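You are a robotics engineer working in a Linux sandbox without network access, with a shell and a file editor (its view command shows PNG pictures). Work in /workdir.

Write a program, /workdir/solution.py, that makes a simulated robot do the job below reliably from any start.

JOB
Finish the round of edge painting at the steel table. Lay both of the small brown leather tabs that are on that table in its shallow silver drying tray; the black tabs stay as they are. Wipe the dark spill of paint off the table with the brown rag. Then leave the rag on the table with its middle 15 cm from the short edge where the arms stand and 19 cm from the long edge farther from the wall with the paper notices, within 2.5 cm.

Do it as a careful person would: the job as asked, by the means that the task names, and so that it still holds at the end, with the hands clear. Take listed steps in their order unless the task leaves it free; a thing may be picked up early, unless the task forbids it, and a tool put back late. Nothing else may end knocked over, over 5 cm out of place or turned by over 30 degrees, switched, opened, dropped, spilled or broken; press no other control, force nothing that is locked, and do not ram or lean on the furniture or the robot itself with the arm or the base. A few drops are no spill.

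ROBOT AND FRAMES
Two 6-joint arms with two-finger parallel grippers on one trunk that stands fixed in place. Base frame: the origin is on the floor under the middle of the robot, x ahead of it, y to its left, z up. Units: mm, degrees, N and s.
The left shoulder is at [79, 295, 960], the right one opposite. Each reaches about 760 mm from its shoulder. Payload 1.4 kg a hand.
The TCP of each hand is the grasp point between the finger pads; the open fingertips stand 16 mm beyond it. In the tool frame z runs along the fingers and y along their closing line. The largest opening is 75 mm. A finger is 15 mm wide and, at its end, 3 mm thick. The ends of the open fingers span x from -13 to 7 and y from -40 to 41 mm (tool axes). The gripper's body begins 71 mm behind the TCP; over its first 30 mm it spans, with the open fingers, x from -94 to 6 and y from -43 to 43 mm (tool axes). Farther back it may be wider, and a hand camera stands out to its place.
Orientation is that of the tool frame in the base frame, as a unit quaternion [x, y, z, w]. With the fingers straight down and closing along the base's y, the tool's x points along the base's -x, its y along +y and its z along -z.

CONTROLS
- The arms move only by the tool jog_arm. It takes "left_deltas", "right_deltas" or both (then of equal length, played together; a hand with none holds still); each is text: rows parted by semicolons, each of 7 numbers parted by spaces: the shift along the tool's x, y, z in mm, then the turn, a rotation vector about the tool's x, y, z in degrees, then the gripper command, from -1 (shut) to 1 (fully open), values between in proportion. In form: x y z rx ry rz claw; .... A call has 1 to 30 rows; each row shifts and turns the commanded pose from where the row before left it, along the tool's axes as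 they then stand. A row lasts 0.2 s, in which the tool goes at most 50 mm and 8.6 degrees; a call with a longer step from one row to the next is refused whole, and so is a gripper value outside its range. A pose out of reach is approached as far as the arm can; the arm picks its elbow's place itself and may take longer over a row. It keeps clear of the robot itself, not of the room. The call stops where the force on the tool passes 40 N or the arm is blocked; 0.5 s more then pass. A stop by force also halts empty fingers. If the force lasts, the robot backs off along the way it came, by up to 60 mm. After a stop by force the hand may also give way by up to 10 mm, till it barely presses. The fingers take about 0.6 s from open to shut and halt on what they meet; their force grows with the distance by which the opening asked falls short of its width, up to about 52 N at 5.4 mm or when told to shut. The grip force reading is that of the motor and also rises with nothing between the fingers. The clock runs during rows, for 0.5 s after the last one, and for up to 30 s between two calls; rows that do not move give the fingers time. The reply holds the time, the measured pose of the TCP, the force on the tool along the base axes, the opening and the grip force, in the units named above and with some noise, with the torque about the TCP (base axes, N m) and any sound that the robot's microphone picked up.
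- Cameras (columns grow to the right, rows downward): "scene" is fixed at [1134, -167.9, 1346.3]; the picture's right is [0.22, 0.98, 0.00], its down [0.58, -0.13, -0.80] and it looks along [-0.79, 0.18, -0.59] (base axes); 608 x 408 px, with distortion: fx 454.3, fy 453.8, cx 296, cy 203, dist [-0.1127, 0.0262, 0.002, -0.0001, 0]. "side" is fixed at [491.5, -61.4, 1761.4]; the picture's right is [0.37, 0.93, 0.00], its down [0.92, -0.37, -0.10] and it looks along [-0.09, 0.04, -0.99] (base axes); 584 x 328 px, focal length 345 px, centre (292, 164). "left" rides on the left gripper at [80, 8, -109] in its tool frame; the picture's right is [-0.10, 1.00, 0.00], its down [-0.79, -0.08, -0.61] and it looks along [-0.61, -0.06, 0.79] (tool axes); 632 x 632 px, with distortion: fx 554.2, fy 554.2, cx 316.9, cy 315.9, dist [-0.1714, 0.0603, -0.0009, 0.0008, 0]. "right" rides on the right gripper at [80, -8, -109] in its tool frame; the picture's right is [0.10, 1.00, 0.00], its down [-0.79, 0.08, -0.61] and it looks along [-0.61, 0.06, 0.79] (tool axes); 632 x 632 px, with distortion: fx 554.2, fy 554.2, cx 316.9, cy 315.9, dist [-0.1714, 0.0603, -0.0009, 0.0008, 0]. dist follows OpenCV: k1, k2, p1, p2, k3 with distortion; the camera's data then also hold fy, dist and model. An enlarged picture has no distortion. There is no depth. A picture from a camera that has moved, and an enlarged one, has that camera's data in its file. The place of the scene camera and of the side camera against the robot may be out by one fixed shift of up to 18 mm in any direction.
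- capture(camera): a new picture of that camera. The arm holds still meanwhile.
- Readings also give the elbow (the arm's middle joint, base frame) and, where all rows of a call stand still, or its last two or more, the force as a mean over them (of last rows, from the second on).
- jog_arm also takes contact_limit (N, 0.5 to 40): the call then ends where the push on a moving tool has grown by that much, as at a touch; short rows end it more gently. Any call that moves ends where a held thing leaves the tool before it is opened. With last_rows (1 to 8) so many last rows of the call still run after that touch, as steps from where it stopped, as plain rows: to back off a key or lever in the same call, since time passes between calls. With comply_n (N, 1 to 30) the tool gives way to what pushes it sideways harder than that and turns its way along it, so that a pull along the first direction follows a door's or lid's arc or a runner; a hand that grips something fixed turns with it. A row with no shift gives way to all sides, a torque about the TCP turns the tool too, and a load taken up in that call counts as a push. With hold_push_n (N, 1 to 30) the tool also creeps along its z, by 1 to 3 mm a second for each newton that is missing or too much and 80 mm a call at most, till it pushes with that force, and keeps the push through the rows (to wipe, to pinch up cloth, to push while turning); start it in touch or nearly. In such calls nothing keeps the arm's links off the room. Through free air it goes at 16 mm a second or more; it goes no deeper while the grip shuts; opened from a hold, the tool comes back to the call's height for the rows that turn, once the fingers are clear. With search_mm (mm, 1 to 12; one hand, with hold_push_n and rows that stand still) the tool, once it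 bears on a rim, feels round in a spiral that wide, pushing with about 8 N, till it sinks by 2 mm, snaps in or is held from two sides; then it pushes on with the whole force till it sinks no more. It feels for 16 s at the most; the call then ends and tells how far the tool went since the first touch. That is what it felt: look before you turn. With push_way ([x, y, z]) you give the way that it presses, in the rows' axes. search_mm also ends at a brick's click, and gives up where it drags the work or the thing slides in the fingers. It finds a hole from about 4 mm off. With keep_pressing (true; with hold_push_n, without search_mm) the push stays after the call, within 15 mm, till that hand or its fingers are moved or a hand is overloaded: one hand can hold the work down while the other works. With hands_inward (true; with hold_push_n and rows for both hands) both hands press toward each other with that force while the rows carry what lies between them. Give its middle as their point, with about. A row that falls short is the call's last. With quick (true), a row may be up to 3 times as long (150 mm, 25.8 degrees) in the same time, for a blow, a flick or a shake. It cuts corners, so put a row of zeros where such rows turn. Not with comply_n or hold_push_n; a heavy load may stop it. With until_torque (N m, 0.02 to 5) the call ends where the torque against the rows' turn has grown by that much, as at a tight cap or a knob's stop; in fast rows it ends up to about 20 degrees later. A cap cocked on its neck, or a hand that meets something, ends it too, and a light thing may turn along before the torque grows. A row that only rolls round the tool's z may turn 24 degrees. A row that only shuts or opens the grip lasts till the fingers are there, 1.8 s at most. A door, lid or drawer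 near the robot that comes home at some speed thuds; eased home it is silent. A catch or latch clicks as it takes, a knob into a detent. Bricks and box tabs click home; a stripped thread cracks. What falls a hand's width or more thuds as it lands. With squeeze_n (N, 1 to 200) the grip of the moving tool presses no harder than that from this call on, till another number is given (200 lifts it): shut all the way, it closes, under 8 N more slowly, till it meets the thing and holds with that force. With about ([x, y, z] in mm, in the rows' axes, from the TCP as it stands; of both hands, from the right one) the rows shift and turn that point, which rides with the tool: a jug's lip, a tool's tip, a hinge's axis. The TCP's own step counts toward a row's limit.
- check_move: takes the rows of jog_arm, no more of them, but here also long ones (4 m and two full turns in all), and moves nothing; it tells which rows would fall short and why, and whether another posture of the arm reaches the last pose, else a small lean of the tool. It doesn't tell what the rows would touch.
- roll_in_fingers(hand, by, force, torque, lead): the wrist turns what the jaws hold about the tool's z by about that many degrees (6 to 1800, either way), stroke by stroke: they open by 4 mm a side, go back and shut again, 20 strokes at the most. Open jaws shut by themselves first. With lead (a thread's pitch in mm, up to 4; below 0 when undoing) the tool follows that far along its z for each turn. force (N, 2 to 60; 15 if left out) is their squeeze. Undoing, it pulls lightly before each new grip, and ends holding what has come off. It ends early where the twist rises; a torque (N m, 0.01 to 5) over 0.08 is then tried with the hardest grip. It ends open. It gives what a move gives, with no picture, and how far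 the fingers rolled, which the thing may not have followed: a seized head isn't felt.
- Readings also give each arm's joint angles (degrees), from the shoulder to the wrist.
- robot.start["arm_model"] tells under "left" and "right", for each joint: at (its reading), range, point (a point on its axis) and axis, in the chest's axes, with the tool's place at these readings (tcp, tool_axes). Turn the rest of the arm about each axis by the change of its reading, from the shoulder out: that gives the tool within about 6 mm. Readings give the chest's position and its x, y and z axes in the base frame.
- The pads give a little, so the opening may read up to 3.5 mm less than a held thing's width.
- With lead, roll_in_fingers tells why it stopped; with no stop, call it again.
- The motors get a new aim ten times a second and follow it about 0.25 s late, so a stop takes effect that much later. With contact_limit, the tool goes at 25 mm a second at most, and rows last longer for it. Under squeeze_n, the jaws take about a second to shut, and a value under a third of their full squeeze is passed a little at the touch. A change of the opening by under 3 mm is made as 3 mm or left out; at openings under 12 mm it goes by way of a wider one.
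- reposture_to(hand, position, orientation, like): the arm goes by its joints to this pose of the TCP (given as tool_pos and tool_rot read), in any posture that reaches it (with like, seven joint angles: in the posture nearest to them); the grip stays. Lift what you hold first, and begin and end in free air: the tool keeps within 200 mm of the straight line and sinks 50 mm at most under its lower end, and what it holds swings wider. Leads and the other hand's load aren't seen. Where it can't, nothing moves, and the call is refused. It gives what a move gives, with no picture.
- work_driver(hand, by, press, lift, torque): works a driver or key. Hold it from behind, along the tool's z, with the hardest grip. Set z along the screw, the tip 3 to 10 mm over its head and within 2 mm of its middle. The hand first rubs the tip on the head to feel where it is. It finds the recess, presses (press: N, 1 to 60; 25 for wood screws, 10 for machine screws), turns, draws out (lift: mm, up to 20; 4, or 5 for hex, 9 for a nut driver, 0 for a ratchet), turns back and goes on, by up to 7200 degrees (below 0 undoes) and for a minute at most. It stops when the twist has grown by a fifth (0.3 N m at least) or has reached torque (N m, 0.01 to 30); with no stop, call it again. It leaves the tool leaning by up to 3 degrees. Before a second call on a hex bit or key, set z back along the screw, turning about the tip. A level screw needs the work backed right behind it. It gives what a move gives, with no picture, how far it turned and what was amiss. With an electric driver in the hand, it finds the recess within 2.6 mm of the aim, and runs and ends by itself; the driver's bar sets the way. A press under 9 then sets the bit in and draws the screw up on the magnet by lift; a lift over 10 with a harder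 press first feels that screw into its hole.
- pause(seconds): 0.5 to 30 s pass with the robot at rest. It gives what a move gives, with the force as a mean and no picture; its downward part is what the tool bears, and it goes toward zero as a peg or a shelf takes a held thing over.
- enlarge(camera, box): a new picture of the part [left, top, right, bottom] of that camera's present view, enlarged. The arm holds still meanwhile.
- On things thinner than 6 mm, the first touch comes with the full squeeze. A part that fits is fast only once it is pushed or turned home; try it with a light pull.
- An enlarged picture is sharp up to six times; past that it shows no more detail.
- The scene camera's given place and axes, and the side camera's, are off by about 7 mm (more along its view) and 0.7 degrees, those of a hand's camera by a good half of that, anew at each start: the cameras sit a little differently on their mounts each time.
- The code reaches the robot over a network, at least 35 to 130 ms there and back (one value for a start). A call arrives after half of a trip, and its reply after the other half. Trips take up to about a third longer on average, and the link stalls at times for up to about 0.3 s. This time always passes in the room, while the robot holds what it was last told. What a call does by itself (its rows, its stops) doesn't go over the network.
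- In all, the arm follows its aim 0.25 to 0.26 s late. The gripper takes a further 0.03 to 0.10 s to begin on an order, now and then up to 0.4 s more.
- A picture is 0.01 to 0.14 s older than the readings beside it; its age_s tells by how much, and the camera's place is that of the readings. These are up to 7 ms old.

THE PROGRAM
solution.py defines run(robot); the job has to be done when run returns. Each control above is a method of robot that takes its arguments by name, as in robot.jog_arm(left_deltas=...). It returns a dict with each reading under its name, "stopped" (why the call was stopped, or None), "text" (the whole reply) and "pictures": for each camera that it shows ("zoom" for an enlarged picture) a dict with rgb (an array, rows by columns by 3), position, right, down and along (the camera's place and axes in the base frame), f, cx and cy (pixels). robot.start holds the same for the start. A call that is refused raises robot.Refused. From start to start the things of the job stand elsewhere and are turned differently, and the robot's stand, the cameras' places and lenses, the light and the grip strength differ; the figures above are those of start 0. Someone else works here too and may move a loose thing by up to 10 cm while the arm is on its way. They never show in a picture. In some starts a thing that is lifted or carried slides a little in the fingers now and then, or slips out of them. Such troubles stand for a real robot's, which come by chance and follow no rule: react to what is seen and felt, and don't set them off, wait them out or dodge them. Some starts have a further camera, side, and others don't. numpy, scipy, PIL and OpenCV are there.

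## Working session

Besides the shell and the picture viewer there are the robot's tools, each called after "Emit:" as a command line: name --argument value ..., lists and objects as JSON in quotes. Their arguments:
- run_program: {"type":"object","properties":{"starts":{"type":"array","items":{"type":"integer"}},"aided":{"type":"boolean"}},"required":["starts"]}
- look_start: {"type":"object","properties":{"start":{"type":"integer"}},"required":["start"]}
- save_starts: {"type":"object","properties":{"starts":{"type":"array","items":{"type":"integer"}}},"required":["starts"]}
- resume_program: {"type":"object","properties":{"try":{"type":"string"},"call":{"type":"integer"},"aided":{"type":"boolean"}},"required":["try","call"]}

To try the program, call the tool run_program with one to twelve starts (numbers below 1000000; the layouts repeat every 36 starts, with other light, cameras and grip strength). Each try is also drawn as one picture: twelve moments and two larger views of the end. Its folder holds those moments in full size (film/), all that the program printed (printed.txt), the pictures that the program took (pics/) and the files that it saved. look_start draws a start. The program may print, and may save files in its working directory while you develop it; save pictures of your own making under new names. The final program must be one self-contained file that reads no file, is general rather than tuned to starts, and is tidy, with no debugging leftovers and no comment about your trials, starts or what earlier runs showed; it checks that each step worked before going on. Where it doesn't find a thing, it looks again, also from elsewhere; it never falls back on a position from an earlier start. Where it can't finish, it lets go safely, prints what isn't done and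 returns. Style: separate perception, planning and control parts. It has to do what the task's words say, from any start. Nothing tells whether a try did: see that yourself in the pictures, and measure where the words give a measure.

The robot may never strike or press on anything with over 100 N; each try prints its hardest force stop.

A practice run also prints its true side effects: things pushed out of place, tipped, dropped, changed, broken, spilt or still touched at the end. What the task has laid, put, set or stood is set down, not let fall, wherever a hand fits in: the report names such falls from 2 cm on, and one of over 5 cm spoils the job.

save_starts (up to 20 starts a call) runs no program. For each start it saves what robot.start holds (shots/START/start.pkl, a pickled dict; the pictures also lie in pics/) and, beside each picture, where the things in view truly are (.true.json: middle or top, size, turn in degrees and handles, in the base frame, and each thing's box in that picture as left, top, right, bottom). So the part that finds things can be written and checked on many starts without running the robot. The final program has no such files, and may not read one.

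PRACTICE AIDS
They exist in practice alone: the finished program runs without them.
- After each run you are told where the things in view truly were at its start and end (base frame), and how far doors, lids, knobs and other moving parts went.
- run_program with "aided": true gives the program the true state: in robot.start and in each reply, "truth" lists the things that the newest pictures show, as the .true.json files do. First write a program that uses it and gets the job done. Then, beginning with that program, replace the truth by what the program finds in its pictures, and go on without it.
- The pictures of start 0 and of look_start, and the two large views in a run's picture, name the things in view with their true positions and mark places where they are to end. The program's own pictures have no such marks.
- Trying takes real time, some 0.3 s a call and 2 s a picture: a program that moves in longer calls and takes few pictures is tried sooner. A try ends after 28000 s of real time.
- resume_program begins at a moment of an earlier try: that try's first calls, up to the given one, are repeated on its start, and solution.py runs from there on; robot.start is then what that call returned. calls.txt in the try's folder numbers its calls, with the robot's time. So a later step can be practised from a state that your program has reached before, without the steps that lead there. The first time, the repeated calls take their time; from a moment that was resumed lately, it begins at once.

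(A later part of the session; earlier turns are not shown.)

```bash
cd /workdir; ls; ls src exp; wc -l src/*.py; cat build.sh; cat src/a_head.py
```

```text
__pycache__
build.sh
exp
pics
runs
shots
solution.py
src
start0
tools
view
exp:
base.py
dev.py
e1.py
e2.py
e3.py
e4.py
e5.py
e6.py
e7.py
e8.py
e_grip.py
e_grip2.py
e_grip3.py
e_grip4.py
e_pop.py
last_full.py
spy.py
src_ctx3

src:
a_head.py
b_see.py
c_plan.py
d_arm.py
e_job.py
   54 src/a_head.py
  438 src/b_see.py
  159 src/c_plan.py
  191 src/d_arm.py
  291 src/e_job.py
 1133 total
#!/bin/sh
cd /workdir && cat src/*.py $@ > solution.py && python3 -m py_compile solution.py && wc -l solution.py
"""Edge-painting round: brown tabs into the tray, spill wiped up, rag left at its place.

Lengths are in mm, angles in degrees, places in the robot's base frame.
"""
from dataclasses import dataclass, replace

import cv2
import numpy as np
from scipy.ndimage import map_coordinates
from scipy.optimize import least_squares
from scipy.spatial import ConvexHull
from scipy.spatial.transform import Rotation

UP = np.array([0.0, 0.0, 1.0])
TABLE_Z = 750.0
TAB_SIZE = np.array([31.0, 16.0, 2.0])
TAB_FACE = (31.1, 14.98, 6.7)           # length, width and corner radius inside the bevel
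TRAY_SIZE = np.array([180.0, 130.0, 16.0])
BOX_HEIGHT = 58.0
RAG_HEIGHT = 12.0
RAG_PLACE = {180: 150.0, 90: 190.0}     # bearing of a table edge (the arms', the one away from the wall): distance
WORK_AREA = np.array([520.0, 0.0, TABLE_Z])
WORK_RADIUS = 420.0
CLEAR_Z = TABLE_Z + 100.0               # from here up, a hand passes over all that is on the table

FINGERTIP = np.array([0.0, 0.0, 16.0])  # between the fingertips, in the tool frame
FINGER_OUTLINE = np.array([             # of one fingertip as its hand's camera sees it, from the pad out
    [-12.1, 0, 8.7], [-6.1, 0, 15.4], [4.9, 0, 14.8], [4.9, 1, 15.0],
    [4.9, 2, 15.8], [4.9, 3.1, 14.7], [4.9, 7.5, -10.3]])
HAND_CAMERA = np.array([80.0, 0.0, -109.0])
FULL_GAP = 75.0


class Trouble(Exception):
    """A step did not work out."""


def turn(axis, degrees):
    return Rotation.from_rotvec(np.radians(degrees) * np.asarray(axis, float))


def heading(degrees):
    return np.array([np.cos(np.radians(degrees)), np.sin(np.radians(degrees)), 0.0])


def bearing(vector):
    return np.degrees(np.arctan2(vector[1], vector[0]))


def apart(a, b):
    """Distance between two places, seen from above."""
    return np.hypot(a[0] - b[0], a[1] - b[1])
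```

```bash
cd /workdir; cat src/b_see.py
```

```text
# ---------------------------------------------------------------- perception

@dataclass
class Flat:
    """A flat thing: the middle of its top, and its axes (x lengthwise, z out of the top)."""
    middle: np.ndarray
    axes: Rotation

    @property
    def normal(self):
        return self.axes.apply(UP)

    def to_base(self, points):
        points = np.asarray(points, float)
        return self.middle + points @ self.axes.as_matrix().T[:points.shape[-1]]

    def to_own(self, points):
        return (np.asarray(points, float) - self.middle) @ self.axes.as_matrix()


def level_at(middle, yaw=0.0):
    return Flat(np.asarray(middle, float), turn(UP, yaw))


class View:
    """A picture with the camera that took it."""

    def __init__(self, picture, offset=0.0, cast=None, hidden=()):
        self.rgb = picture["rgb"].astype(np.float32)
        self.origin = np.asarray(picture["position"], float) + offset
        self.axes = np.array([picture["right"], picture["down"], picture["along"]], float)
        self.focal = np.array([picture["f"], picture.get("fy", picture["f"])], float)
        self.centre = np.array([picture["cx"], picture["cy"]], float)
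        self.dist = np.asarray(picture.get("dist", np.zeros(5)), float)
        self.size = np.array(self.rgb.shape[1::-1])
        logs = np.log(cv2.GaussianBlur(self.rgb, (0, 0), 1.0) + 4)
        tint = logs[..., :2] - logs[..., 1:]
        self.grey = self.rgb.mean(axis=2)
        if cast is None:
            neutral = (self.grey > 40) & (self.grey < 230) & (np.abs(tint).max(axis=2) < 0.15)
            cast = np.median(tint[neutral], axis=0) if neutral.any() else np.zeros(2)
        self.cast = cast
        self.red, self.yellow = np.float32(np.moveaxis(tint - cast, 2, 0))
        self.free = np.ones(self.grey.shape, np.uint8)
        for body in hidden:
            cv2.fillConvexPoly(self.free, cv2.convexHull(np.int32(self.project(body))), 0)

    def project(self, points):
        seen = (np.asarray(points, float) - self.origin) @ self.axes.T
        depth = np.maximum(seen[..., 2], 1e-3)
        x, y = seen[..., 0] / depth, seen[..., 1] / depth
        k1, k2, p1, p2, k3 = self.dist
        r2 = np.minimum(x * x + y * y, 1.2)
        gain = 1 + r2 * (k1 + r2 * (k2 + r2 * k3))
        bent = np.stack([x * gain + 2 * p1 * x * y + p2 * (r2 + 2 * x * x),
                         y * gain + p1 * (r2 + 2 * y * y) + 2 * p2 * x * y], axis=-1)
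        return np.clip(bent * self.focal + self.centre, -5000, 5000)

    def rays(self, pixels):
        bent = (np.asarray(pixels, float).reshape(-1, 1, 2) - self.centre) / self.focal
        flat = cv2.undistortPoints(bent, np.eye(3), self.dist).reshape(-1, 2)
        return np.c_[flat, np.ones(len(flat))] @ self.axes

    def on_level(self, pixels, z):
        rays = self.rays(pixels)
        return self.origin + rays * (z - self.origin[2]) / np.minimum(rays[:, 2:], -1e-3)

    def from_above(self, plane, half, step, *layers):
        """A square of the plane, rows along its x, columns along its y: what is in sight, then the layers."""
        ticks = np.arange(-half, half + step / 2, step)
        pixels = np.float32(self.project(plane.to_base(np.stack(np.meshgrid(ticks, ticks, indexing="ij"), -1))))
        in_sight = cv2.remap(self.free, pixels, None, cv2.INTER_NEAREST)
        maps = [cv2.remap(layer, pixels, None, cv2.INTER_LINEAR, borderMode=cv2.BORDER_REPLICATE)
                for layer in layers]
        return (cv2.erode(in_sight, np.ones((5, 5), np.uint8)) > 0, *maps)

    def box_round(self, point, radius):
        """The square of the picture that holds a ball round the point."""
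        half = np.clip(radius * self.focal[0] / np.linalg.norm(point - self.origin),
                       self.size[0] / 12, self.size.min() / 2)
        middle = np.clip(self.project(point), half, self.size - half)
        return [int(v) for v in (*(middle - half), *(middle + half))]


def hand_bodies(gap):
    """Corners of the fingers and of the gripper's body, in the tool frame."""
    finger = np.array([[7, -1, 17], [7, 5, 17], [-8, -1, 17], [-14, -1, 8], [7, 10, -10],
                       [0, 30, -55], [0, 30, -75], [-60, -1, -60], [0, -1, -75]]) + [0, gap / 2, 0]
    body = [[x, y, z] for x in (8, -94) for y in (-75, 75) for z in (-62, -90)]
    return [finger, finger * [1, -1, 1], np.array(body)]


def measure_camera_offset(view, pos, rot, gap):
    """How far a hand's camera sits from its given place (tool axes), told by the fingertips; or None."""
    logs = np.log(cv2.GaussianBlur(view.rgb.max(axis=2), (0, 0), 0.8) + 10)
    tips, pixels = [], []
    for side in (-1, 1):
        corners = pos + rot.apply((FINGER_OUTLINE + [0, gap / 2, 0]) * [1, side, 1])
        drawn = view.project(corners)
        run = np.r_[0, np.cumsum(np.linalg.norm(np.diff(drawn, axis=0), axis=1))]
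        ticks = np.arange(0, run[-1], 1.5)
        line = np.c_[np.interp(ticks, run, drawn[:, 0]), np.interp(ticks, run, drawn[:, 1])]
        out = side * np.gradient(line, axis=0)[:, ::-1] * [1, -1]
        out *= 1.2 / np.linalg.norm(out, axis=1, keepdims=True)
        weight = 1.0 + 3.0 * (np.abs(ticks - run[3]) < 7)
        shift = np.zeros(2)
        for span, step in ((40, 1.0), (1, 0.2)):
            shifts = shift + np.stack(np.meshgrid(*[np.arange(-span, span + step / 2, step)] * 2), -1).reshape(-1, 1, 2)
            outer, inner = (cv2.remap(logs, np.float32(line + shifts + way), None, cv2.INTER_LINEAR)
                            for way in (out, -out))
            match = np.tanh((outer - inner) / 0.3) @ weight / weight.sum()
            shift = shifts[np.argmax(match), 0]
        if match.max() < 0.7:
            return None
        tips.append(corners[3])
        pixels.append(drawn[3] + shift)
    fit = least_squares(lambda v: (view.project(np.array(tips) - rot.apply(v)) - pixels).ravel(), np.zeros(3))
    return fit.x if np.abs(fit.fun).max() < 2.0 and np.linalg.norm(fit.x) < 18 else None


def brown_patches(view, z=TABLE_Z + TAB_SIZE[2]):
    """Rough poses of the patches that have the brown tabs' colour and about their size."""
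    mask = np.uint8((view.red > 0.22) & (view.yellow > 0.07))
    for outline in cv2.findContours(mask, cv2.RETR_EXTERNAL, cv2.CHAIN_APPROX_NONE)[0]:
        if len(outline) < 10:
            continue
        moments = cv2.moments(np.float32(view.on_level(outline, z)[:, :2]))
        if not 60 < moments["m00"] < 1200:
            continue
        inside = cv2.drawContours(np.zeros_like(mask), [outline], 0, 1, -1) > 0
        red, yellow = np.median(view.red[inside]), np.median(view.yellow[inside])
        if red > 0.28 and 0.35 * red < yellow < 1.05 * red:
            yaw = np.degrees(np.arctan2(2 * moments["mu11"], moments["mu20"] - moments["mu02"])) / 2
            middle = [moments["m10"] / moments["m00"], moments["m01"] / moments["m00"], z]
            yield level_at(middle, yaw)


def off_outline(points, length, width, radius):
    """Signed distance from a rounded rectangle."""
    over = np.abs(points) - [length / 2 - radius, width / 2 - radius]
    return np.linalg.norm(np.maximum(over, 0), axis=-1) + np.minimum(over.max(axis=-1), 0) - radius


def outline_points(length, width, radius, count):
    """Points along a rounded rectangle, with their outward normals."""
    ways = np.array([heading(a)[:2] for a in np.arange(count) * 360 / count]) * [length, width]
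    points = ways / 2
    for _ in range(4):
        out = np.sign(points) * np.maximum(np.abs(points) - [length / 2 - radius, width / 2 - radius], 0)
        out /= np.linalg.norm(out, axis=1, keepdims=True)
        points = points - out * off_outline(points, length, width, radius)[:, None]
    return points, out


def face_border(view, tones, tab, span):
    """Pixels where, going outward near the expected outline, the colour of a tab's top has fallen to half."""
    points, out = outline_points(*TAB_FACE, 120)
    ticks = np.arange(-span - 0.5, span, 0.03)
    probes = view.project(tab.to_base(points[:, None] + ticks[:, None] * out[:, None]))
    across = cv2.remap(tones, np.float32(probes), None, cv2.INTER_LINEAR)
    inside = across[:, :16].mean(axis=1, keepdims=True)
    ended = (across < inside / 2).any(axis=2)
    found = np.flatnonzero(ended.any(axis=1) & (inside[:, 0] > [8, 2]).all(axis=1))
    return probes[found, ended[found].argmax(axis=1)]


def nearest_patch(view, place, reach):
    patches = [patch for patch in brown_patches(view, place[2]) if apart(patch.middle, place) < reach]
    return min(patches, key=lambda patch: apart(patch.middle, place), default=None)


def off_face(tab, view, rays):
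    """How far outside the outline of a tab's face the rays meet its plane, as the camera sees it."""
    eye, ways = tab.to_own(view.origin), rays @ tab.axes.as_matrix()
    points = (eye - ways * eye[2] / np.minimum(ways[:, 2:], -0.05))[:, :2]
    off = off_outline(points, *TAB_FACE)
    out = np.c_[[off_outline(points + way, *TAB_FACE) - off for way in np.eye(2) * 0.01]].T / 0.01
    return off * np.sqrt(np.maximum(1 - (out @ eye[:2] / np.linalg.norm(eye)) ** 2, 0.02))


def adjust_tab(tab, view, pixels, slack, same_slope=False):
    """The pose near the given one whose outline best meets the pixels, and how far each of them is off then."""
    rays = view.rays(pixels)

    def pose(v):
        return Flat(tab.middle + v[:3], tab.axes * turn(UP * v[3] if same_slope else v[3:], 1.0))

    fit = least_squares(lambda v: off_face(pose(v), view, rays), np.zeros(4 if same_slope else 6),
                        loss="cauchy", f_scale=slack, max_nfev=40)
    return pose(fit.x), np.abs(fit.fun)


def fit_tab(view, guess, same_slope):
    """The pose of the brown tab at about the guess, from its known outline in an enlarged picture; or None.

    Where the slope is taken over from the guess, part of the tab may be hidden. Else it may lie at any slope.
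    """
    r, g, b = cv2.split(cv2.GaussianBlur(view.rgb, (0, 0), 1.5))
    r, b = r * np.exp(-view.cast[0]), b * np.exp(view.cast[1])
    tones = np.float32(np.dstack([r - b, (r + b) / 2 - g]))     # the second tells the face from its tan bevel
    brown = (view.red > 0.25) & (view.yellow > 0.07)
    if not brown.any():
        return None
    face = np.uint8(brown & (tones > np.median(tones[brown], axis=0) / 2).all(axis=2))
    contours = cv2.findContours(cv2.morphologyEx(face, cv2.MORPH_OPEN, np.ones((5, 5), np.uint8)),
                                cv2.RETR_EXTERNAL, cv2.CHAIN_APPROX_NONE)[0]
    contours = [contour[:, 0] for contour in contours if len(contour) > 120]
    if not contours:
        return None
    pixels = min(contours, key=lambda contour: np.linalg.norm(contour.mean(axis=0) - view.project(guess.middle)))
    pixels = pixels[::len(pixels) // 60]
    starts = [guess]
    if not same_slope:
        starts += [Flat(guess.middle, guess.axes * turn(heading(way), 45)) for way in range(0, 360, 90)]
    fits = []
    for start in starts:
        tab, _ = adjust_tab(start, view, pixels, 1.0, same_slope)
        for span in (2.5, 1.2, 0.7):
            border = face_border(view, tones, tab, span)
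            if len(border) < 50:
                break
            tab, off = adjust_tab(tab, view, border, span / 8, same_slope)
        else:
            if np.sum(off < 0.2) > (70 if same_slope else 90) and tab.normal[2] > -0.2:
                fits.append((np.minimum(off, 0.2).mean() - 0.002 * len(off) - 0.01 * tab.normal[2], tab))
    if not fits:
        return None
    tab = min(fits, key=lambda fit: fit[0])[1]
    flipped = (guess.axes.inv() * tab.axes).as_matrix()[0, 0] < 0
    return Flat(tab.middle, tab.axes * turn(UP, 180 * flipped))


class Clearance:
    """The distance, round a tab, to the nearest outline of anything else."""
    HALF, STEP = 36.0, 0.25

    def __init__(self, view, tab):
        logs = np.log(cv2.GaussianBlur(view.grey, (0, 0), 1.0) + 10)
        in_sight, logs = view.from_above(tab, self.HALF, self.STEP, logs)
        fine, coarse = (np.hypot(*np.gradient(cv2.GaussianBlur(logs, (0, 0), s / self.STEP), self.STEP))
                        for s in (0.15, 1.0))
        own = off_outline(np.moveaxis(np.indices(logs.shape), 0, 2) * self.STEP - self.HALF, *TAB_FACE) < 2.0
        self.edges = (fine - coarse > 0.08) & in_sight & ~own
        self.distance = cv2.distanceTransform(np.uint8(~self.edges), cv2.DIST_L2, 5) * self.STEP

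    def least(self, points):
        return map_coordinates(self.distance, (points.T + self.HALF) / self.STEP, order=1, mode="nearest").min()


class Box:
    """The paint box, as seen from above."""

    def __init__(self, points):
        hull = ConvexHull(points[:, :2])
        self.sides, self.area = hull.equations, hull.volume
        self.middle = np.r_[points[:, :2].mean(axis=0), TABLE_Z]

    def distance(self, points):
        return (points[..., :2] @ self.sides[:, :2].T + self.sides[:, 2]).max(axis=-1)


def find_box(view):
    """The largest pink patch of about the paint box's size; or None."""
    step = 2.0
    plane = level_at(WORK_AREA + BOX_HEIGHT * UP)
    in_sight, red, yellow = view.from_above(plane, WORK_RADIUS, step, view.red, view.yellow)
    pink = cv2.morphologyEx(np.uint8(in_sight & (red > 0.4) & (yellow < -0.1)), cv2.MORPH_OPEN, np.ones((2, 2), np.uint8))
    count, labels = cv2.connectedComponents(cv2.dilate(pink, np.ones((9, 9), np.uint8)))
    patches = [np.argwhere((labels == k) & (pink > 0)) * step - WORK_RADIUS for k in range(1, count)]
    boxes = [Box(plane.to_base(patch)) for patch in patches if len(patch) > 500]
    return max((box for box in boxes if 9000 < box.area < 40000), key=lambda box: box.area, default=None)


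def find_tray(view, near, reach):
    """The tray's rim within reach of a place: an even field with straight edges on all four sides; or None."""
    step = 2.0
    half = reach + np.linalg.norm(TRAY_SIZE[:2]) / 2
    along, across = np.int32(TRAY_SIZE[:2] / 2 / step - 1)
    logs = np.log(cv2.GaussianBlur(view.grey, (0, 0), 0.8) + 20)
    best, tray = 0.65, None
    for yaw in range(-90, 90, 3):
        plane = level_at([near[0], near[1], TABLE_Z + TRAY_SIZE[2]], yaw)
        in_sight, field = view.from_above(plane, half, step, logs)
        dx, dy = (np.abs(slope) for slope in np.gradient(field))
        seen = np.float32(in_sight)

        def mean(values, size):
            return cv2.blur(np.float32(values) * seen, size) / (cv2.blur(seen, size) + 0.05)

        ends = mean(cv2.dilate(np.uint8(dx > 0.04 + 3 * dy), np.ones((5, 1), np.uint8)), (2 * across - 12, 1))
        flanks = mean(cv2.dilate(np.uint8(dy > 0.04 + 3 * dx), np.ones((1, 5), np.uint8)), (1, 2 * along - 12))
        sides = np.sort([np.roll(ends, along, 0), np.roll(ends, -along, 0),
                         np.roll(flanks, across, 1), np.roll(flanks, -across, 1)], axis=0)
        clutter = mean(dx + dy > 0.05, (2 * across - 16, 2 * along - 16))
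        score = cv2.GaussianBlur(np.float32(sides.mean(axis=0) + sides[0] / 2 - 2 * clutter), (0, 0), 1.0)
        offsets = np.moveaxis(np.indices(score.shape), 0, 2) * step - half
        score[np.linalg.norm(offsets, axis=2) > reach] = 0
        if score.max() > best:
            best, tray = score.max(), Flat(plane.to_base(offsets.reshape(-1, 2)[score.argmax()]), plane.axes)
    return tray


def lies_in(tray, place):
    return np.all(np.abs(tray.to_own(place)[:2]) < TRAY_SIZE[:2] / 2 - 10)


@dataclass
class Rag:
    middle: np.ndarray
    outline: np.ndarray
    area: float
    whole: bool         # nothing of it is hidden or cut off

    def depth_at(self, place):
        """How far a place lies inside the outline."""
        return cv2.pointPolygonTest(np.float32(self.outline[:, :2]), (float(place[0]), float(place[1])), True)


def find_rag(view, near, reach):
    """The largest dull brown patch of a rag's size within reach of a place; or None."""
    step, half = 2.0, reach + 130.0
    plane = level_at([near[0], near[1], TABLE_Z + RAG_HEIGHT])
    in_sight, red, yellow, grey = view.from_above(plane, half, step, view.red, view.yellow, view.grey)
    disc = cv2.getStructuringElement(cv2.MORPH_ELLIPSE, (13, 13))
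    mask = np.uint8(in_sight & (red > 0.075) & (red < 0.4) & (grey < 190))
    mask = cv2.morphologyEx(cv2.morphologyEx(mask, cv2.MORPH_CLOSE, np.ones((3, 3), np.uint8)), cv2.MORPH_OPEN, disc)
    rags = []
    for outline in cv2.findContours(mask, cv2.RETR_EXTERNAL, cv2.CHAIN_APPROX_NONE)[0]:
        inside = cv2.drawContours(np.zeros_like(mask), [outline], 0, 1, -1)
        area = inside.sum() * step ** 2
        middle = plane.to_base(np.argwhere(inside).mean(axis=0) * step - half)
        dull = np.median(yellow[inside > 0]) < 0.6 * np.median(red[inside > 0]) < 0.17
        if dull and 4000 < area < 45000 and apart(middle, near) < reach:
            whole = in_sight[cv2.dilate(inside, np.ones((5, 5), np.uint8)) > 0].all()
            rags.append(Rag(middle, plane.to_base(outline[:, 0, ::-1] * step - half), area, whole))
    return max(rags, key=lambda rag: rag.area, default=None)


def find_table_edge(view, inside, way):
    """The distance from a place on the table to the first long straight edge at about that bearing; or None."""
    step, half = 1.5, 480.0
    plane = level_at([inside[0], inside[1], TABLE_Z], way)
    in_sight, logs = view.from_above(plane, half, step, np.log(cv2.GaussianBlur(view.grey, (0, 0), 0.8) + 20))
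    across, along = (np.abs(slope) for slope in np.gradient(cv2.GaussianBlur(logs, (0, 0), sigmaX=5.0, sigmaY=0.8)))
    crest = (across >= np.roll(across, 1, 0)) & (across > np.roll(across, -1, 0))
    out, side = (np.argwhere(in_sight & crest & (across > 0.012 + 5 * along)) * step - half).T
    ahead = (out > 60) & (np.abs(side) < 260)
    out, side = out[ahead], side[ahead]
    slants = np.radians(np.arange(-7, 7.1, 0.25))
    votes = np.array([np.histogram(out * np.cos(a) + side * np.sin(a), np.arange(0, half, step))[0] for a in slants])
    length = cv2.blur(np.float32(votes), (2, 1)) * 2 * step
    enough = np.flatnonzero(length.max(axis=0) > max(170.0, 0.5 * length.max()))
    if not len(enough):
        return None
    return (enough[0] + length[:, enough[0]:enough[0] + 6].max(axis=0).argmax()) * step


def rag_to_edges(view, near):
    """The distances from the rag's middle to the table's edges that this picture tells, by the edge's bearing."""
    rag = find_rag(view, near, 180)
    if rag is None or not rag.whole:
        return {}
    distances = {way: find_table_edge(view, rag.middle, way) for way in RAG_PLACE}
    return {way: distance for way, distance in distances.items() if distance is not None}


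@dataclass
class Spill:
    middle: np.ndarray
    outline: np.ndarray
    evidence: float


def step_outward(logs, points, ways):
    """The sudden part of the rise in brightness at these points of a map, along these ways."""
    def at(distance):
        return map_coordinates(logs, np.moveaxis(points + distance * ways, -1, 0), order=1, mode="nearest")

    return 1.5 * (at(1.5) - at(-1.5)) - 0.5 * (at(4.5) - at(-4.5))


def trace_rim(logs, centre):
    """The smooth loop round a centre along which it gets sharply brighter outward, and the share of it that does."""
    ways, radii = np.array([heading(a)[:2] for a in range(0, 360, 4)]), np.arange(12.0, 56.0)
    gain = np.tanh(step_outward(logs, centre + radii[:, None, None] * ways, ways).T / 0.05)
    bend = 0.1 * (radii - radii[:, None]) ** 2
    total, sources = np.zeros(len(radii)), []
    for row in np.tile(gain, (3, 1)):
        sources.append((total - bend).argmax(axis=1))
        total = (total - bend).max(axis=1) + row
    track = [total.argmax()]
    for source in sources[:0:-1]:
        track.append(source[track[-1]])
    track = np.array(track[::-1][len(ways):2 * len(ways)])
    return centre + radii[track, None] * ways, np.mean(gain[np.arange(len(ways)), track] > 0.45)


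def find_spill(view, near, reach):
    """A puddle: a dark, sharply rimmed patch on the bare steel, with no hard edges in it or about it; or None."""
    half = reach + 70.0
    plane = level_at([near[0], near[1], TABLE_Z])
    in_sight, logs, red = view.from_above(plane, half, 1.0, np.log(view.grey + 20), view.red)
    fine, coarse = (np.hypot(*np.gradient(cv2.GaussianBlur(logs, (0, 0), s))) for s in (1.0, 3.0))
    foreign = cv2.morphologyEx(np.uint8(~in_sight | (np.abs(red) > 0.08)), cv2.MORPH_OPEN, np.ones((5, 5), np.uint8))
    edges = np.uint8(fine - coarse > 0.008) & (1 - cv2.dilate(foreign, np.ones((13, 13), np.uint8)))
    edges = cv2.morphologyEx(edges, cv2.MORPH_CLOSE, np.ones((5, 5), np.uint8))
    hard = (fine - coarse > 0.05) | (foreign > 0)
    spills = []
    for contour in cv2.findContours(edges, cv2.RETR_EXTERNAL, cv2.CHAIN_APPROX_NONE)[0]:
        (column, row), sides, _ = cv2.minAreaRect(contour)
        if min(sides) < 22 or max(sides) > 120 or np.hypot(row - half, column - half) > reach:
            continue
        line, rimmed = trace_rim(cv2.GaussianBlur(logs, (0, 0), 0.7), np.array([row, column]))
        inside = cv2.fillPoly(np.zeros_like(edges), [np.int32(line[:, ::-1] + 0.5)], 1)
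        from_rim = cv2.distanceTransform(1 - inside, cv2.DIST_L2, 3) + cv2.distanceTransform(inside, cv2.DIST_L2, 3)
        about = (from_rim > 4) & ((inside > 0) | (from_rim < 10))
        if inside.sum() > 900:
            spills.append(Spill(plane.to_base(np.argwhere(inside).mean(axis=0) - half), plane.to_base(line - half),
                                rimmed - 3 * hard[about].mean()))
    return max(spills, key=lambda spill: spill.evidence, default=None)


def stain_left(view, spill):
    """The step in brightness across the spill's former outline, as a share; None where that is out of sight."""
    half = 90.0
    plane = level_at(spill.middle)
    in_sight, logs, red = view.from_above(plane, half, 1.0, np.log(view.grey + 20), view.red)
    bare = cv2.erode(np.uint8(in_sight & (np.abs(cv2.blur(red, (3, 3))) < 0.08)), np.ones((13, 13), np.uint8))
    line = plane.to_own(spill.outline)[:, :2]
    line = line[map_coordinates(bare, (line + half).T, order=0) > 0]
    if len(line) < 0.7 * len(spill.outline):
        return None
    shifts = np.stack(np.meshgrid(*[np.arange(-8, 9)] * 2), -1).reshape(-1, 1, 2)
    steps = step_outward(cv2.GaussianBlur(logs, (0, 0), 0.7), line + half + shifts,
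                         line / np.linalg.norm(line, axis=1, keepdims=True))
    return np.median(steps, axis=1).max()
```

```bash
cd /workdir; cat src/c_plan.py; cat src/d_arm.py
```

```text
# ------------------------------------------------------------------ planning

FINGERS_DOWN = Rotation.from_quat([0, 1, 0, 0])
LEANS = (0, 6, 12, 18, 24, 30, 36)


def hand_rot(yaw, lean=0.0, toward=None):
    """Fingers down and turned by yaw; their tips swung out by lean, toward that bearing or else straight ahead."""
    return turn(heading((yaw if toward is None else toward) + 90), -lean) * turn(UP, yaw) * FINGERS_DOWN


def poses_on(spot, tool_point, yaw, toward=None, leans=LEANS):
    """Poses that put a point of the tool frame on a spot, the most upright first."""
    rots = [hand_rot(yaw, lean, toward) for lean in leans]
    return [(spot - rot.apply(tool_point), rot) for rot in rots]


def in_sight_at(distance):
    """The point of the tool frame that the hand's camera sees at that distance, well clear of the fingers."""
    return HAND_CAMERA + distance * np.array([-0.36, 0.0, 0.93])


def search_spots(near, shoulder):
    """Spots for a hand to look at: the likeliest, then all of its side of the work area, outward from there."""
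    grid = [WORK_AREA + [x, y, 0] for x in (-140, 0, 140) for y in range(-420, 421, 140)]
    grid = [spot for spot in grid if apart(spot, shoulder) < 720]
    return [np.array([near[0], near[1], TABLE_Z])] + sorted(grid, key=lambda spot: apart(spot, near))


def pinch_axes(tab, yaw):
    """Axes for a hand that is turned by yaw against a tab: y along the closing line, z as upright as that allows."""
    y = tab.axes.apply(heading(yaw + 90))
    x = heading(bearing(y) - 90)
    return Rotation.from_matrix(np.array([x, y, np.cross(x, y)]).T)


def box_room(box, pose, gap, sight=False):
    """How far the paint box is from the hand at a pose, and, with sight, from its camera's view of the fingertips."""
    pos, rot = pose
    bodies = hand_bodies(gap) + [HAND_CAMERA + [[x, y, z] for x in (-20, 20) for y in (-30, 30) for z in (-20, 20)]]
    if sight:
        bodies.append(np.array([HAND_CAMERA, FINGERTIP + [10, -8, 0], FINGERTIP + [10, 8, 0]]))
    shares = np.linspace(0, 1, 9)[:, None, None, None]
    points = pos + rot.apply(np.vstack([(shares * body + (1 - shares) * body[:, None]).reshape(-1, 3) for body in bodies]))
    low = points[points[:, 2] < TABLE_Z + BOX_HEIGHT + 8]
    return box.distance(low).min() if box is not None and len(low) else np.inf


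@dataclass
class Pinch:
    """A way to take a tab at its middle."""
    yaw: float          # of the hand against the tab
    spot: np.ndarray    # of the middle between the fingertips, in the tab's axes
    gap: float
    width: float        # of the tab between the fingers
    merit: float
    lean: float = 0.0

    def way_down(self, tab):
        return pinch_axes(tab, self.yaw).apply(-UP)

    def slant(self, tab):
        """The angle between the ends of the fingers and the tab's face."""
        x, _, z = pinch_axes(tab, self.yaw).inv().apply(tab.normal)
        return self.lean + np.degrees(np.arctan2(x, z))

    def pose(self, tab, height):
        """The tool's pose with the fingertips this high over the tab's face. Aslant, their lower corners take it."""
        rot = pinch_axes(tab, self.yaw) * hand_rot(0, self.lean)
        corner = FINGERTIP + [np.clip(self.slant(tab) / 4, -8, 3), 0, 0]
        return tab.to_base(self.spot) - height * self.way_down(tab) - rot.apply(corner), rot

    def is_over(self, tab, pos):
        along, across, _ = pinch_axes(tab, self.yaw).inv().apply(pos - self.pose(tab, 0)[0])
        return abs(along) < 1.8 and abs(across) < 1.1


def finger_room(clearance, start, out, along):
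    """The best distance of one open finger from the tab's side, and the margin that it has there."""
    best = (-np.inf, 0.0)
    for distance in np.arange(2.0, 4.1, 0.5):
        swept = np.array([start + out * d + along * s
                          for d in np.arange(1.0, distance + 3.6, 0.5) for s in np.linspace(-5.5, 5.5, 12)])
        best = max(best, (min(distance, 3.0, clearance.least(swept)) - 0.05 * abs(distance - 3.0), distance))
    return best


def plan_pinch(tab, yaw, clearance):
    """The upright pinch with the most room for the fingers, with the hand turned by yaw against the tab."""
    by_sides = yaw % 180 == 0
    width = TAB_SIZE[1] if by_sides else TAB_SIZE[0]
    along, out = heading(yaw)[:2], heading(yaw + 90)[:2]
    (room_a, a), (room_b, b) = (finger_room(clearance, way * width / 2, way, along) for way in (out, -out))
    return Pinch(yaw, out * (a - b) / 2, width + a + b, width, min(room_a, room_b) - (0 if by_sides else 1.5))


def plan_pinches(tab, clearance, box, arm_bearing, failed):
    """Ways to take the tab that keep off the paint box, the best first; those like the failed ones come later."""
    pinches = []
    for yaw in (0, 90, 180, 270):
        closing = tab.axes.apply(heading(yaw + 90))
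        twist = abs((bearing(closing) - 90 - arm_bearing + 180) % 360 - 180)
        roll = np.degrees(np.arcsin(abs(closing[2])))
        if twist > 116 or roll > 35:
            continue
        upright = plan_pinch(tab, yaw, clearance)
        for lean in range(-18, 31, 6):
            pinch = replace(upright, lean=lean)
            pos, rot = pinch.pose(tab, -3)
            room = box_room(box, (pos, rot), pinch.gap, sight=True)
            likeness = sum(max(1 - (rot.inv() * other).magnitude(), 0) for other in failed)
            pinch.merit -= 0.001 * (3 * twist + 4 * roll ** 2 + lean ** 2 + 2 * min(abs(pinch.slant(tab)), 30) ** 2)
            pinch.merit -= 0.3 * max(8 - room, 0) + 2.5 * likeness
            if room > 0:
                pinches.append(pinch)
    return sorted(pinches, key=lambda pinch: -pinch.merit)


def free_spot_in(tray, laid, shoulder):
    """A spot on the tray's floor, on its middle line, away from the tabs that lie there."""
    spots = [tray.to_base([x, 0, 2 - TRAY_SIZE[2]]) for x in range(-40, 41, 10)]
    return max(spots, key=lambda spot: min([45] + [apart(spot, tray.to_base(tab)) for tab in laid])
               - 0.1 * apart(spot, shoulder))


def carry_path(start, end, box, haste):
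    """Poses from one to the other at the same height: straight, but round the paint box. With haste, turning early."""
    (pos, rot), (end_pos, end_rot) = start, end
    swing = (rot.inv() * end_rot).as_rotvec(degrees=True)
    tip, end_tip = pos + rot.apply(FINGERTIP), end_pos + end_rot.apply(FINGERTIP)
    count = int(apart(tip, end_tip) / 30) + 1
    path = []
    for share in np.arange(1, count) / count:
        place = (1 - share) * tip * [1, 1, 0] + share * end_tip * [1, 1, 0] + end_tip * UP
        while box is not None and box.distance(place) < 55:
            place += 2 * heading(bearing(place - box.middle))
        turned = rot * turn(swing, min(haste * share, 1))
        path.append((place - turned.apply(FINGERTIP), turned))
    return path + [end]


def wipe_strokes(spill):
    """Places for the rag's middle: to and fro over the spill, in lanes side by side, to end beyond it."""
    lanes = (0, 0, -14, -14, 14, 14) * 2
    return [spill.middle + [lane, 60 * (-1) ** k, 0] for k, lane in enumerate(lanes)] + [spill.middle + [0, 115, 0]]


def shift_to_place(measures):
    """The shift that brings the rag to its place, from several cameras' measures, the surest first; or None."""
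    shift = np.zeros(3)
    for way, wanted in RAG_PLACE.items():
        distances = np.array([measure[way] for measure in measures if way in measure])
        if not len(distances):
            return None
        agree = np.abs(distances - distances[:, None]) < 25
        shift += heading(way) * (distances[agree[agree.sum(axis=1).argmax()]].mean() - wanted)
    return shift


# ------------------------------------------------------------------- control

class Camera:
    """A fixed camera. Its offset is a correction of its given place."""

    def __init__(self, robot, name):
        self.robot, self.name = robot, name
        self.offset = np.zeros(3)

    def _view(self, picture, cast=None):
        return View(picture, self.offset, cast)

    def look(self):
        return self._view(self.robot.capture(camera=self.name)["pictures"][self.name])

    def look_closer(self, view, point, radius):
        reply = self.robot.enlarge(camera=self.name, box=view.box_round(point, radius))
        return self._view(reply["pictures"]["zoom"], view.cast)


class HandCamera(Camera):
    """A camera that rides on a hand. Its offset is in the tool's axes."""

    def __init__(self, arm):
        super().__init__(arm.robot, arm.side)
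        self.arm = arm
        self.calibrated = False

    def _view(self, picture, cast=None):
        arm = self.arm
        righted = {axis: arm.hidden_tilt.apply(picture[axis]) for axis in ("right", "down", "along")}
        righted["position"] = arm.pos + arm.hidden_tilt.apply(picture["position"] - arm.pos)
        bodies = [arm.pos + arm.rot.apply(body) for body in hand_bodies(arm.gap)]
        return View({**picture, **righted}, arm.rot.apply(self.offset), cast, bodies)

    def calibrate(self):
        """Find the offset from the fingertips, where they stand out from what is behind them."""
        if not self.calibrated:
            offset = measure_camera_offset(self.look(), self.arm.pos, self.arm.rot, self.arm.gap)
            if offset is not None:
                self.offset, self.calibrated = offset, True


class Arm:
    """One arm with its hand and camera. Keeps track of the commanded pose (the aim) beside the measured one."""

    def __init__(self, robot, side):
        self.robot, self.side = robot, side
        self.shoulder = np.array(robot.start["arm_model"][side]["point"][0]) + robot.start["chest position"]
        self.hidden_tilt = Rotation.identity()      # turns the hand as it is read into the hand as it is
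        self.levelled = False
        self._read(robot.start)
        self.aim_pos, self.aim_rot, self.aim_gap = self.pos, self.rot, FULL_GAP
        self.pushing = False
        self.camera = HandCamera(self)

    def _read(self, reply):
        self.pos = np.array(reply[f"{self.side}_tool_pos"], float)
        self.rot = self.hidden_tilt * Rotation.from_quat(reply[f"{self.side}_tool_rot"])
        self.gap = reply[f"{self.side}_finger_gap"]
        self.joints = list(reply[f"{self.side}_joint angles"])

    @property
    def tip(self):
        return self.pos + self.rot.apply(FINGERTIP)

    @property
    def holding(self):
        return self.aim_gap == 0 and self.gap > 0.4

    def bearing_to(self, place):
        return bearing(place - self.shoulder)

    def level_by(self, normal):
        """Learn the hand's hidden tilt from the normal that its camera tells for a level thing."""
        self.hidden_tilt, self.levelled = Rotation.align_vectors([UP], [normal])[0], True
        self.rot, self.aim_rot = self.hidden_tilt * self.rot, self.hidden_tilt * self.aim_rot

    def _rows(self, poses, step, swing_step=8.0):
        """Rows that lead the aim straight through the poses."""
        rows, (pos, rot) = [], (self.aim_pos, self.aim_rot)
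        for next_pos, next_rot in poses:
            shift, swing = next_pos - pos, (rot.inv() * next_rot).as_rotvec(degrees=True)
            count = int(max(np.linalg.norm(shift) / step, np.linalg.norm(swing) / swing_step)) + 1
            as_read = [self.hidden_tilt.inv() * rot * turn(swing, k / count) for k in range(count)]
            rows += [[*axes.inv().apply(shift / count), *(swing / count)] for axes in as_read]
            pos, rot = next_pos, next_rot
        return rows

    def _deltas(self, rows):
        claw = 2 * self.aim_gap / FULL_GAP - 1
        return {f"{self.side}_deltas": "; ".join(" ".join(f"{v:.3f}" for v in (*row, claw)) for row in rows)}

    def _jog(self, rows, **options):
        for first in range(0, len(rows), 30):
            reply = self.robot.jog_arm(**self._deltas(rows[first:first + 30]), **options)
            self._read(reply)
            if reply["stopped"]:
                self.aim_pos, self.aim_rot = self.pos, self.rot
                raise Trouble(f"the {self.side} arm was {reply['stopped']}")

    def can_follow(self, *poses):
        """Whether the arm reaches the poses, with some reach to spare."""
        farther = [(pos + 12 * heading(self.bearing_to(pos)), rot) for pos, rot in poses]
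        return "every row is in reach" in self.robot.check_move(**self._deltas(self._rows(farther, 120, 30)))["text"]

    def follow(self, *poses, step=35.0, gap=None, **options):
        """Move through the poses in straight lines."""
        if gap is not None:
            self.aim_gap = gap
        self._jog(self._rows(poses, step) + [[0] * 6], **options)
        self.aim_pos, self.aim_rot = poses[-1]

    def shift(self, by, step=35.0, **options):
        self.follow((self.aim_pos + by, self.aim_rot), step=step, **options)

    def set_gap(self, gap, **options):
        self.aim_gap = gap
        self._jog([[0] * 6] * 6, **options)

    def rise(self):
        """Go up clear of the things on the table, drawing in a little, as the reach shrinks with height."""
        if self.aim_pos[2] < TABLE_Z + 50:
            self.shift(UP * (TABLE_Z + 55 - self.aim_pos[2]), step=12.0)
        if self.aim_pos[2] < CLEAR_Z:
            self.shift((UP - 0.25 * heading(self.bearing_to(self.pos))) * (CLEAR_Z + 5 - self.aim_pos[2]))

    def travel(self, choices, gap=FULL_GAP):
        """Go, over the things on the table, to the first of these poses that is in reach; tell whether one was."""
        self.rise()
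        for pos, rot in choices:
            route = [(pos + UP * max(CLEAR_Z - pos[2], 0), rot), (pos, rot)]
            if self.can_follow(*route):
                self.follow(*route, gap=gap)
                return True
        return False

    def point_camera(self, spot, distance, yaw=None, gap=FULL_GAP):
        """Bring the hand's camera to that distance from a spot; tell whether it got there."""
        toward = self.bearing_to(spot)
        return self.travel(poses_on(spot, in_sight_at(distance), toward if yaw is None else yaw, toward), gap)

    def park(self):
        """Go up and aside, out of the other arm's and the cameras' way."""
        self.rise()
        place = self.shoulder + [190, 120 * np.sign(self.shoulder[1]), 50]
        self.follow((place, hand_rot(0)), gap=FULL_GAP)

    def sink_to(self, pos, way=-UP, step=3.0, press=8.0, within=np.inf):
        """Go down a line to a place in small steps, each of which steers back onto the line.

        Tells whether something held the hand up, so that it fell behind its aim by a further `press`.
        """
        free = (self.aim_pos - self.pos) @ way
        for _ in range(int((pos - self.pos) @ way / step) + 14):
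            ahead = (pos - self.pos) @ way
            aside = pos - self.pos - ahead * way
            if ahead < 0.5 and np.linalg.norm(aside) < within:
                break
            self.shift(0.8 * aside + way * np.clip(ahead + 0.5, 0.3, step), step=3.5)
            if (self.aim_pos - self.pos) @ way > free + press:
                return True
        return False

    def touch_down(self):
        if not self.sink_to(self.pos + UP * (TABLE_Z - 12 - self.tip[2]), step=5.0):
            raise Trouble(f"the {self.side} hand felt nothing under it")

    def push_down(self, force):
        """Begin to bear on what the fingers touch; the robot then sets the height of the aim by itself."""
        self.pushing = True
        self.set_gap(self.aim_gap, hold_push_n=force)

    def let_go(self):
        """Open the hand, setting down first what it holds, and rise."""
        if self.pushing:
            self.shift(8 * UP, step=2.0)
            self.set_gap(60)
            self.shift(70 * UP, step=12.0)
            self.aim_pos, self.pushing = self.pos, False
            as_read = (self.hidden_tilt.inv() * self.aim_rot).as_quat()
            self._read(self.robot.reposture_to(hand=self.side, position=self.pos.tolist(),
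                                               orientation=as_read.tolist(), like=self.joints))
        elif self.holding:
            if self.pos[2] - self.aim_pos[2] < 10:
                self.shift(-UP * (self.aim_pos[2] - self.pos[2] + 14), step=4.0)
                self.sink_to(self.pos + UP * (TABLE_Z - 6 - self.tip[2]), step=4.0)
            self.set_gap(self.gap + 9)
        self.rise()
```

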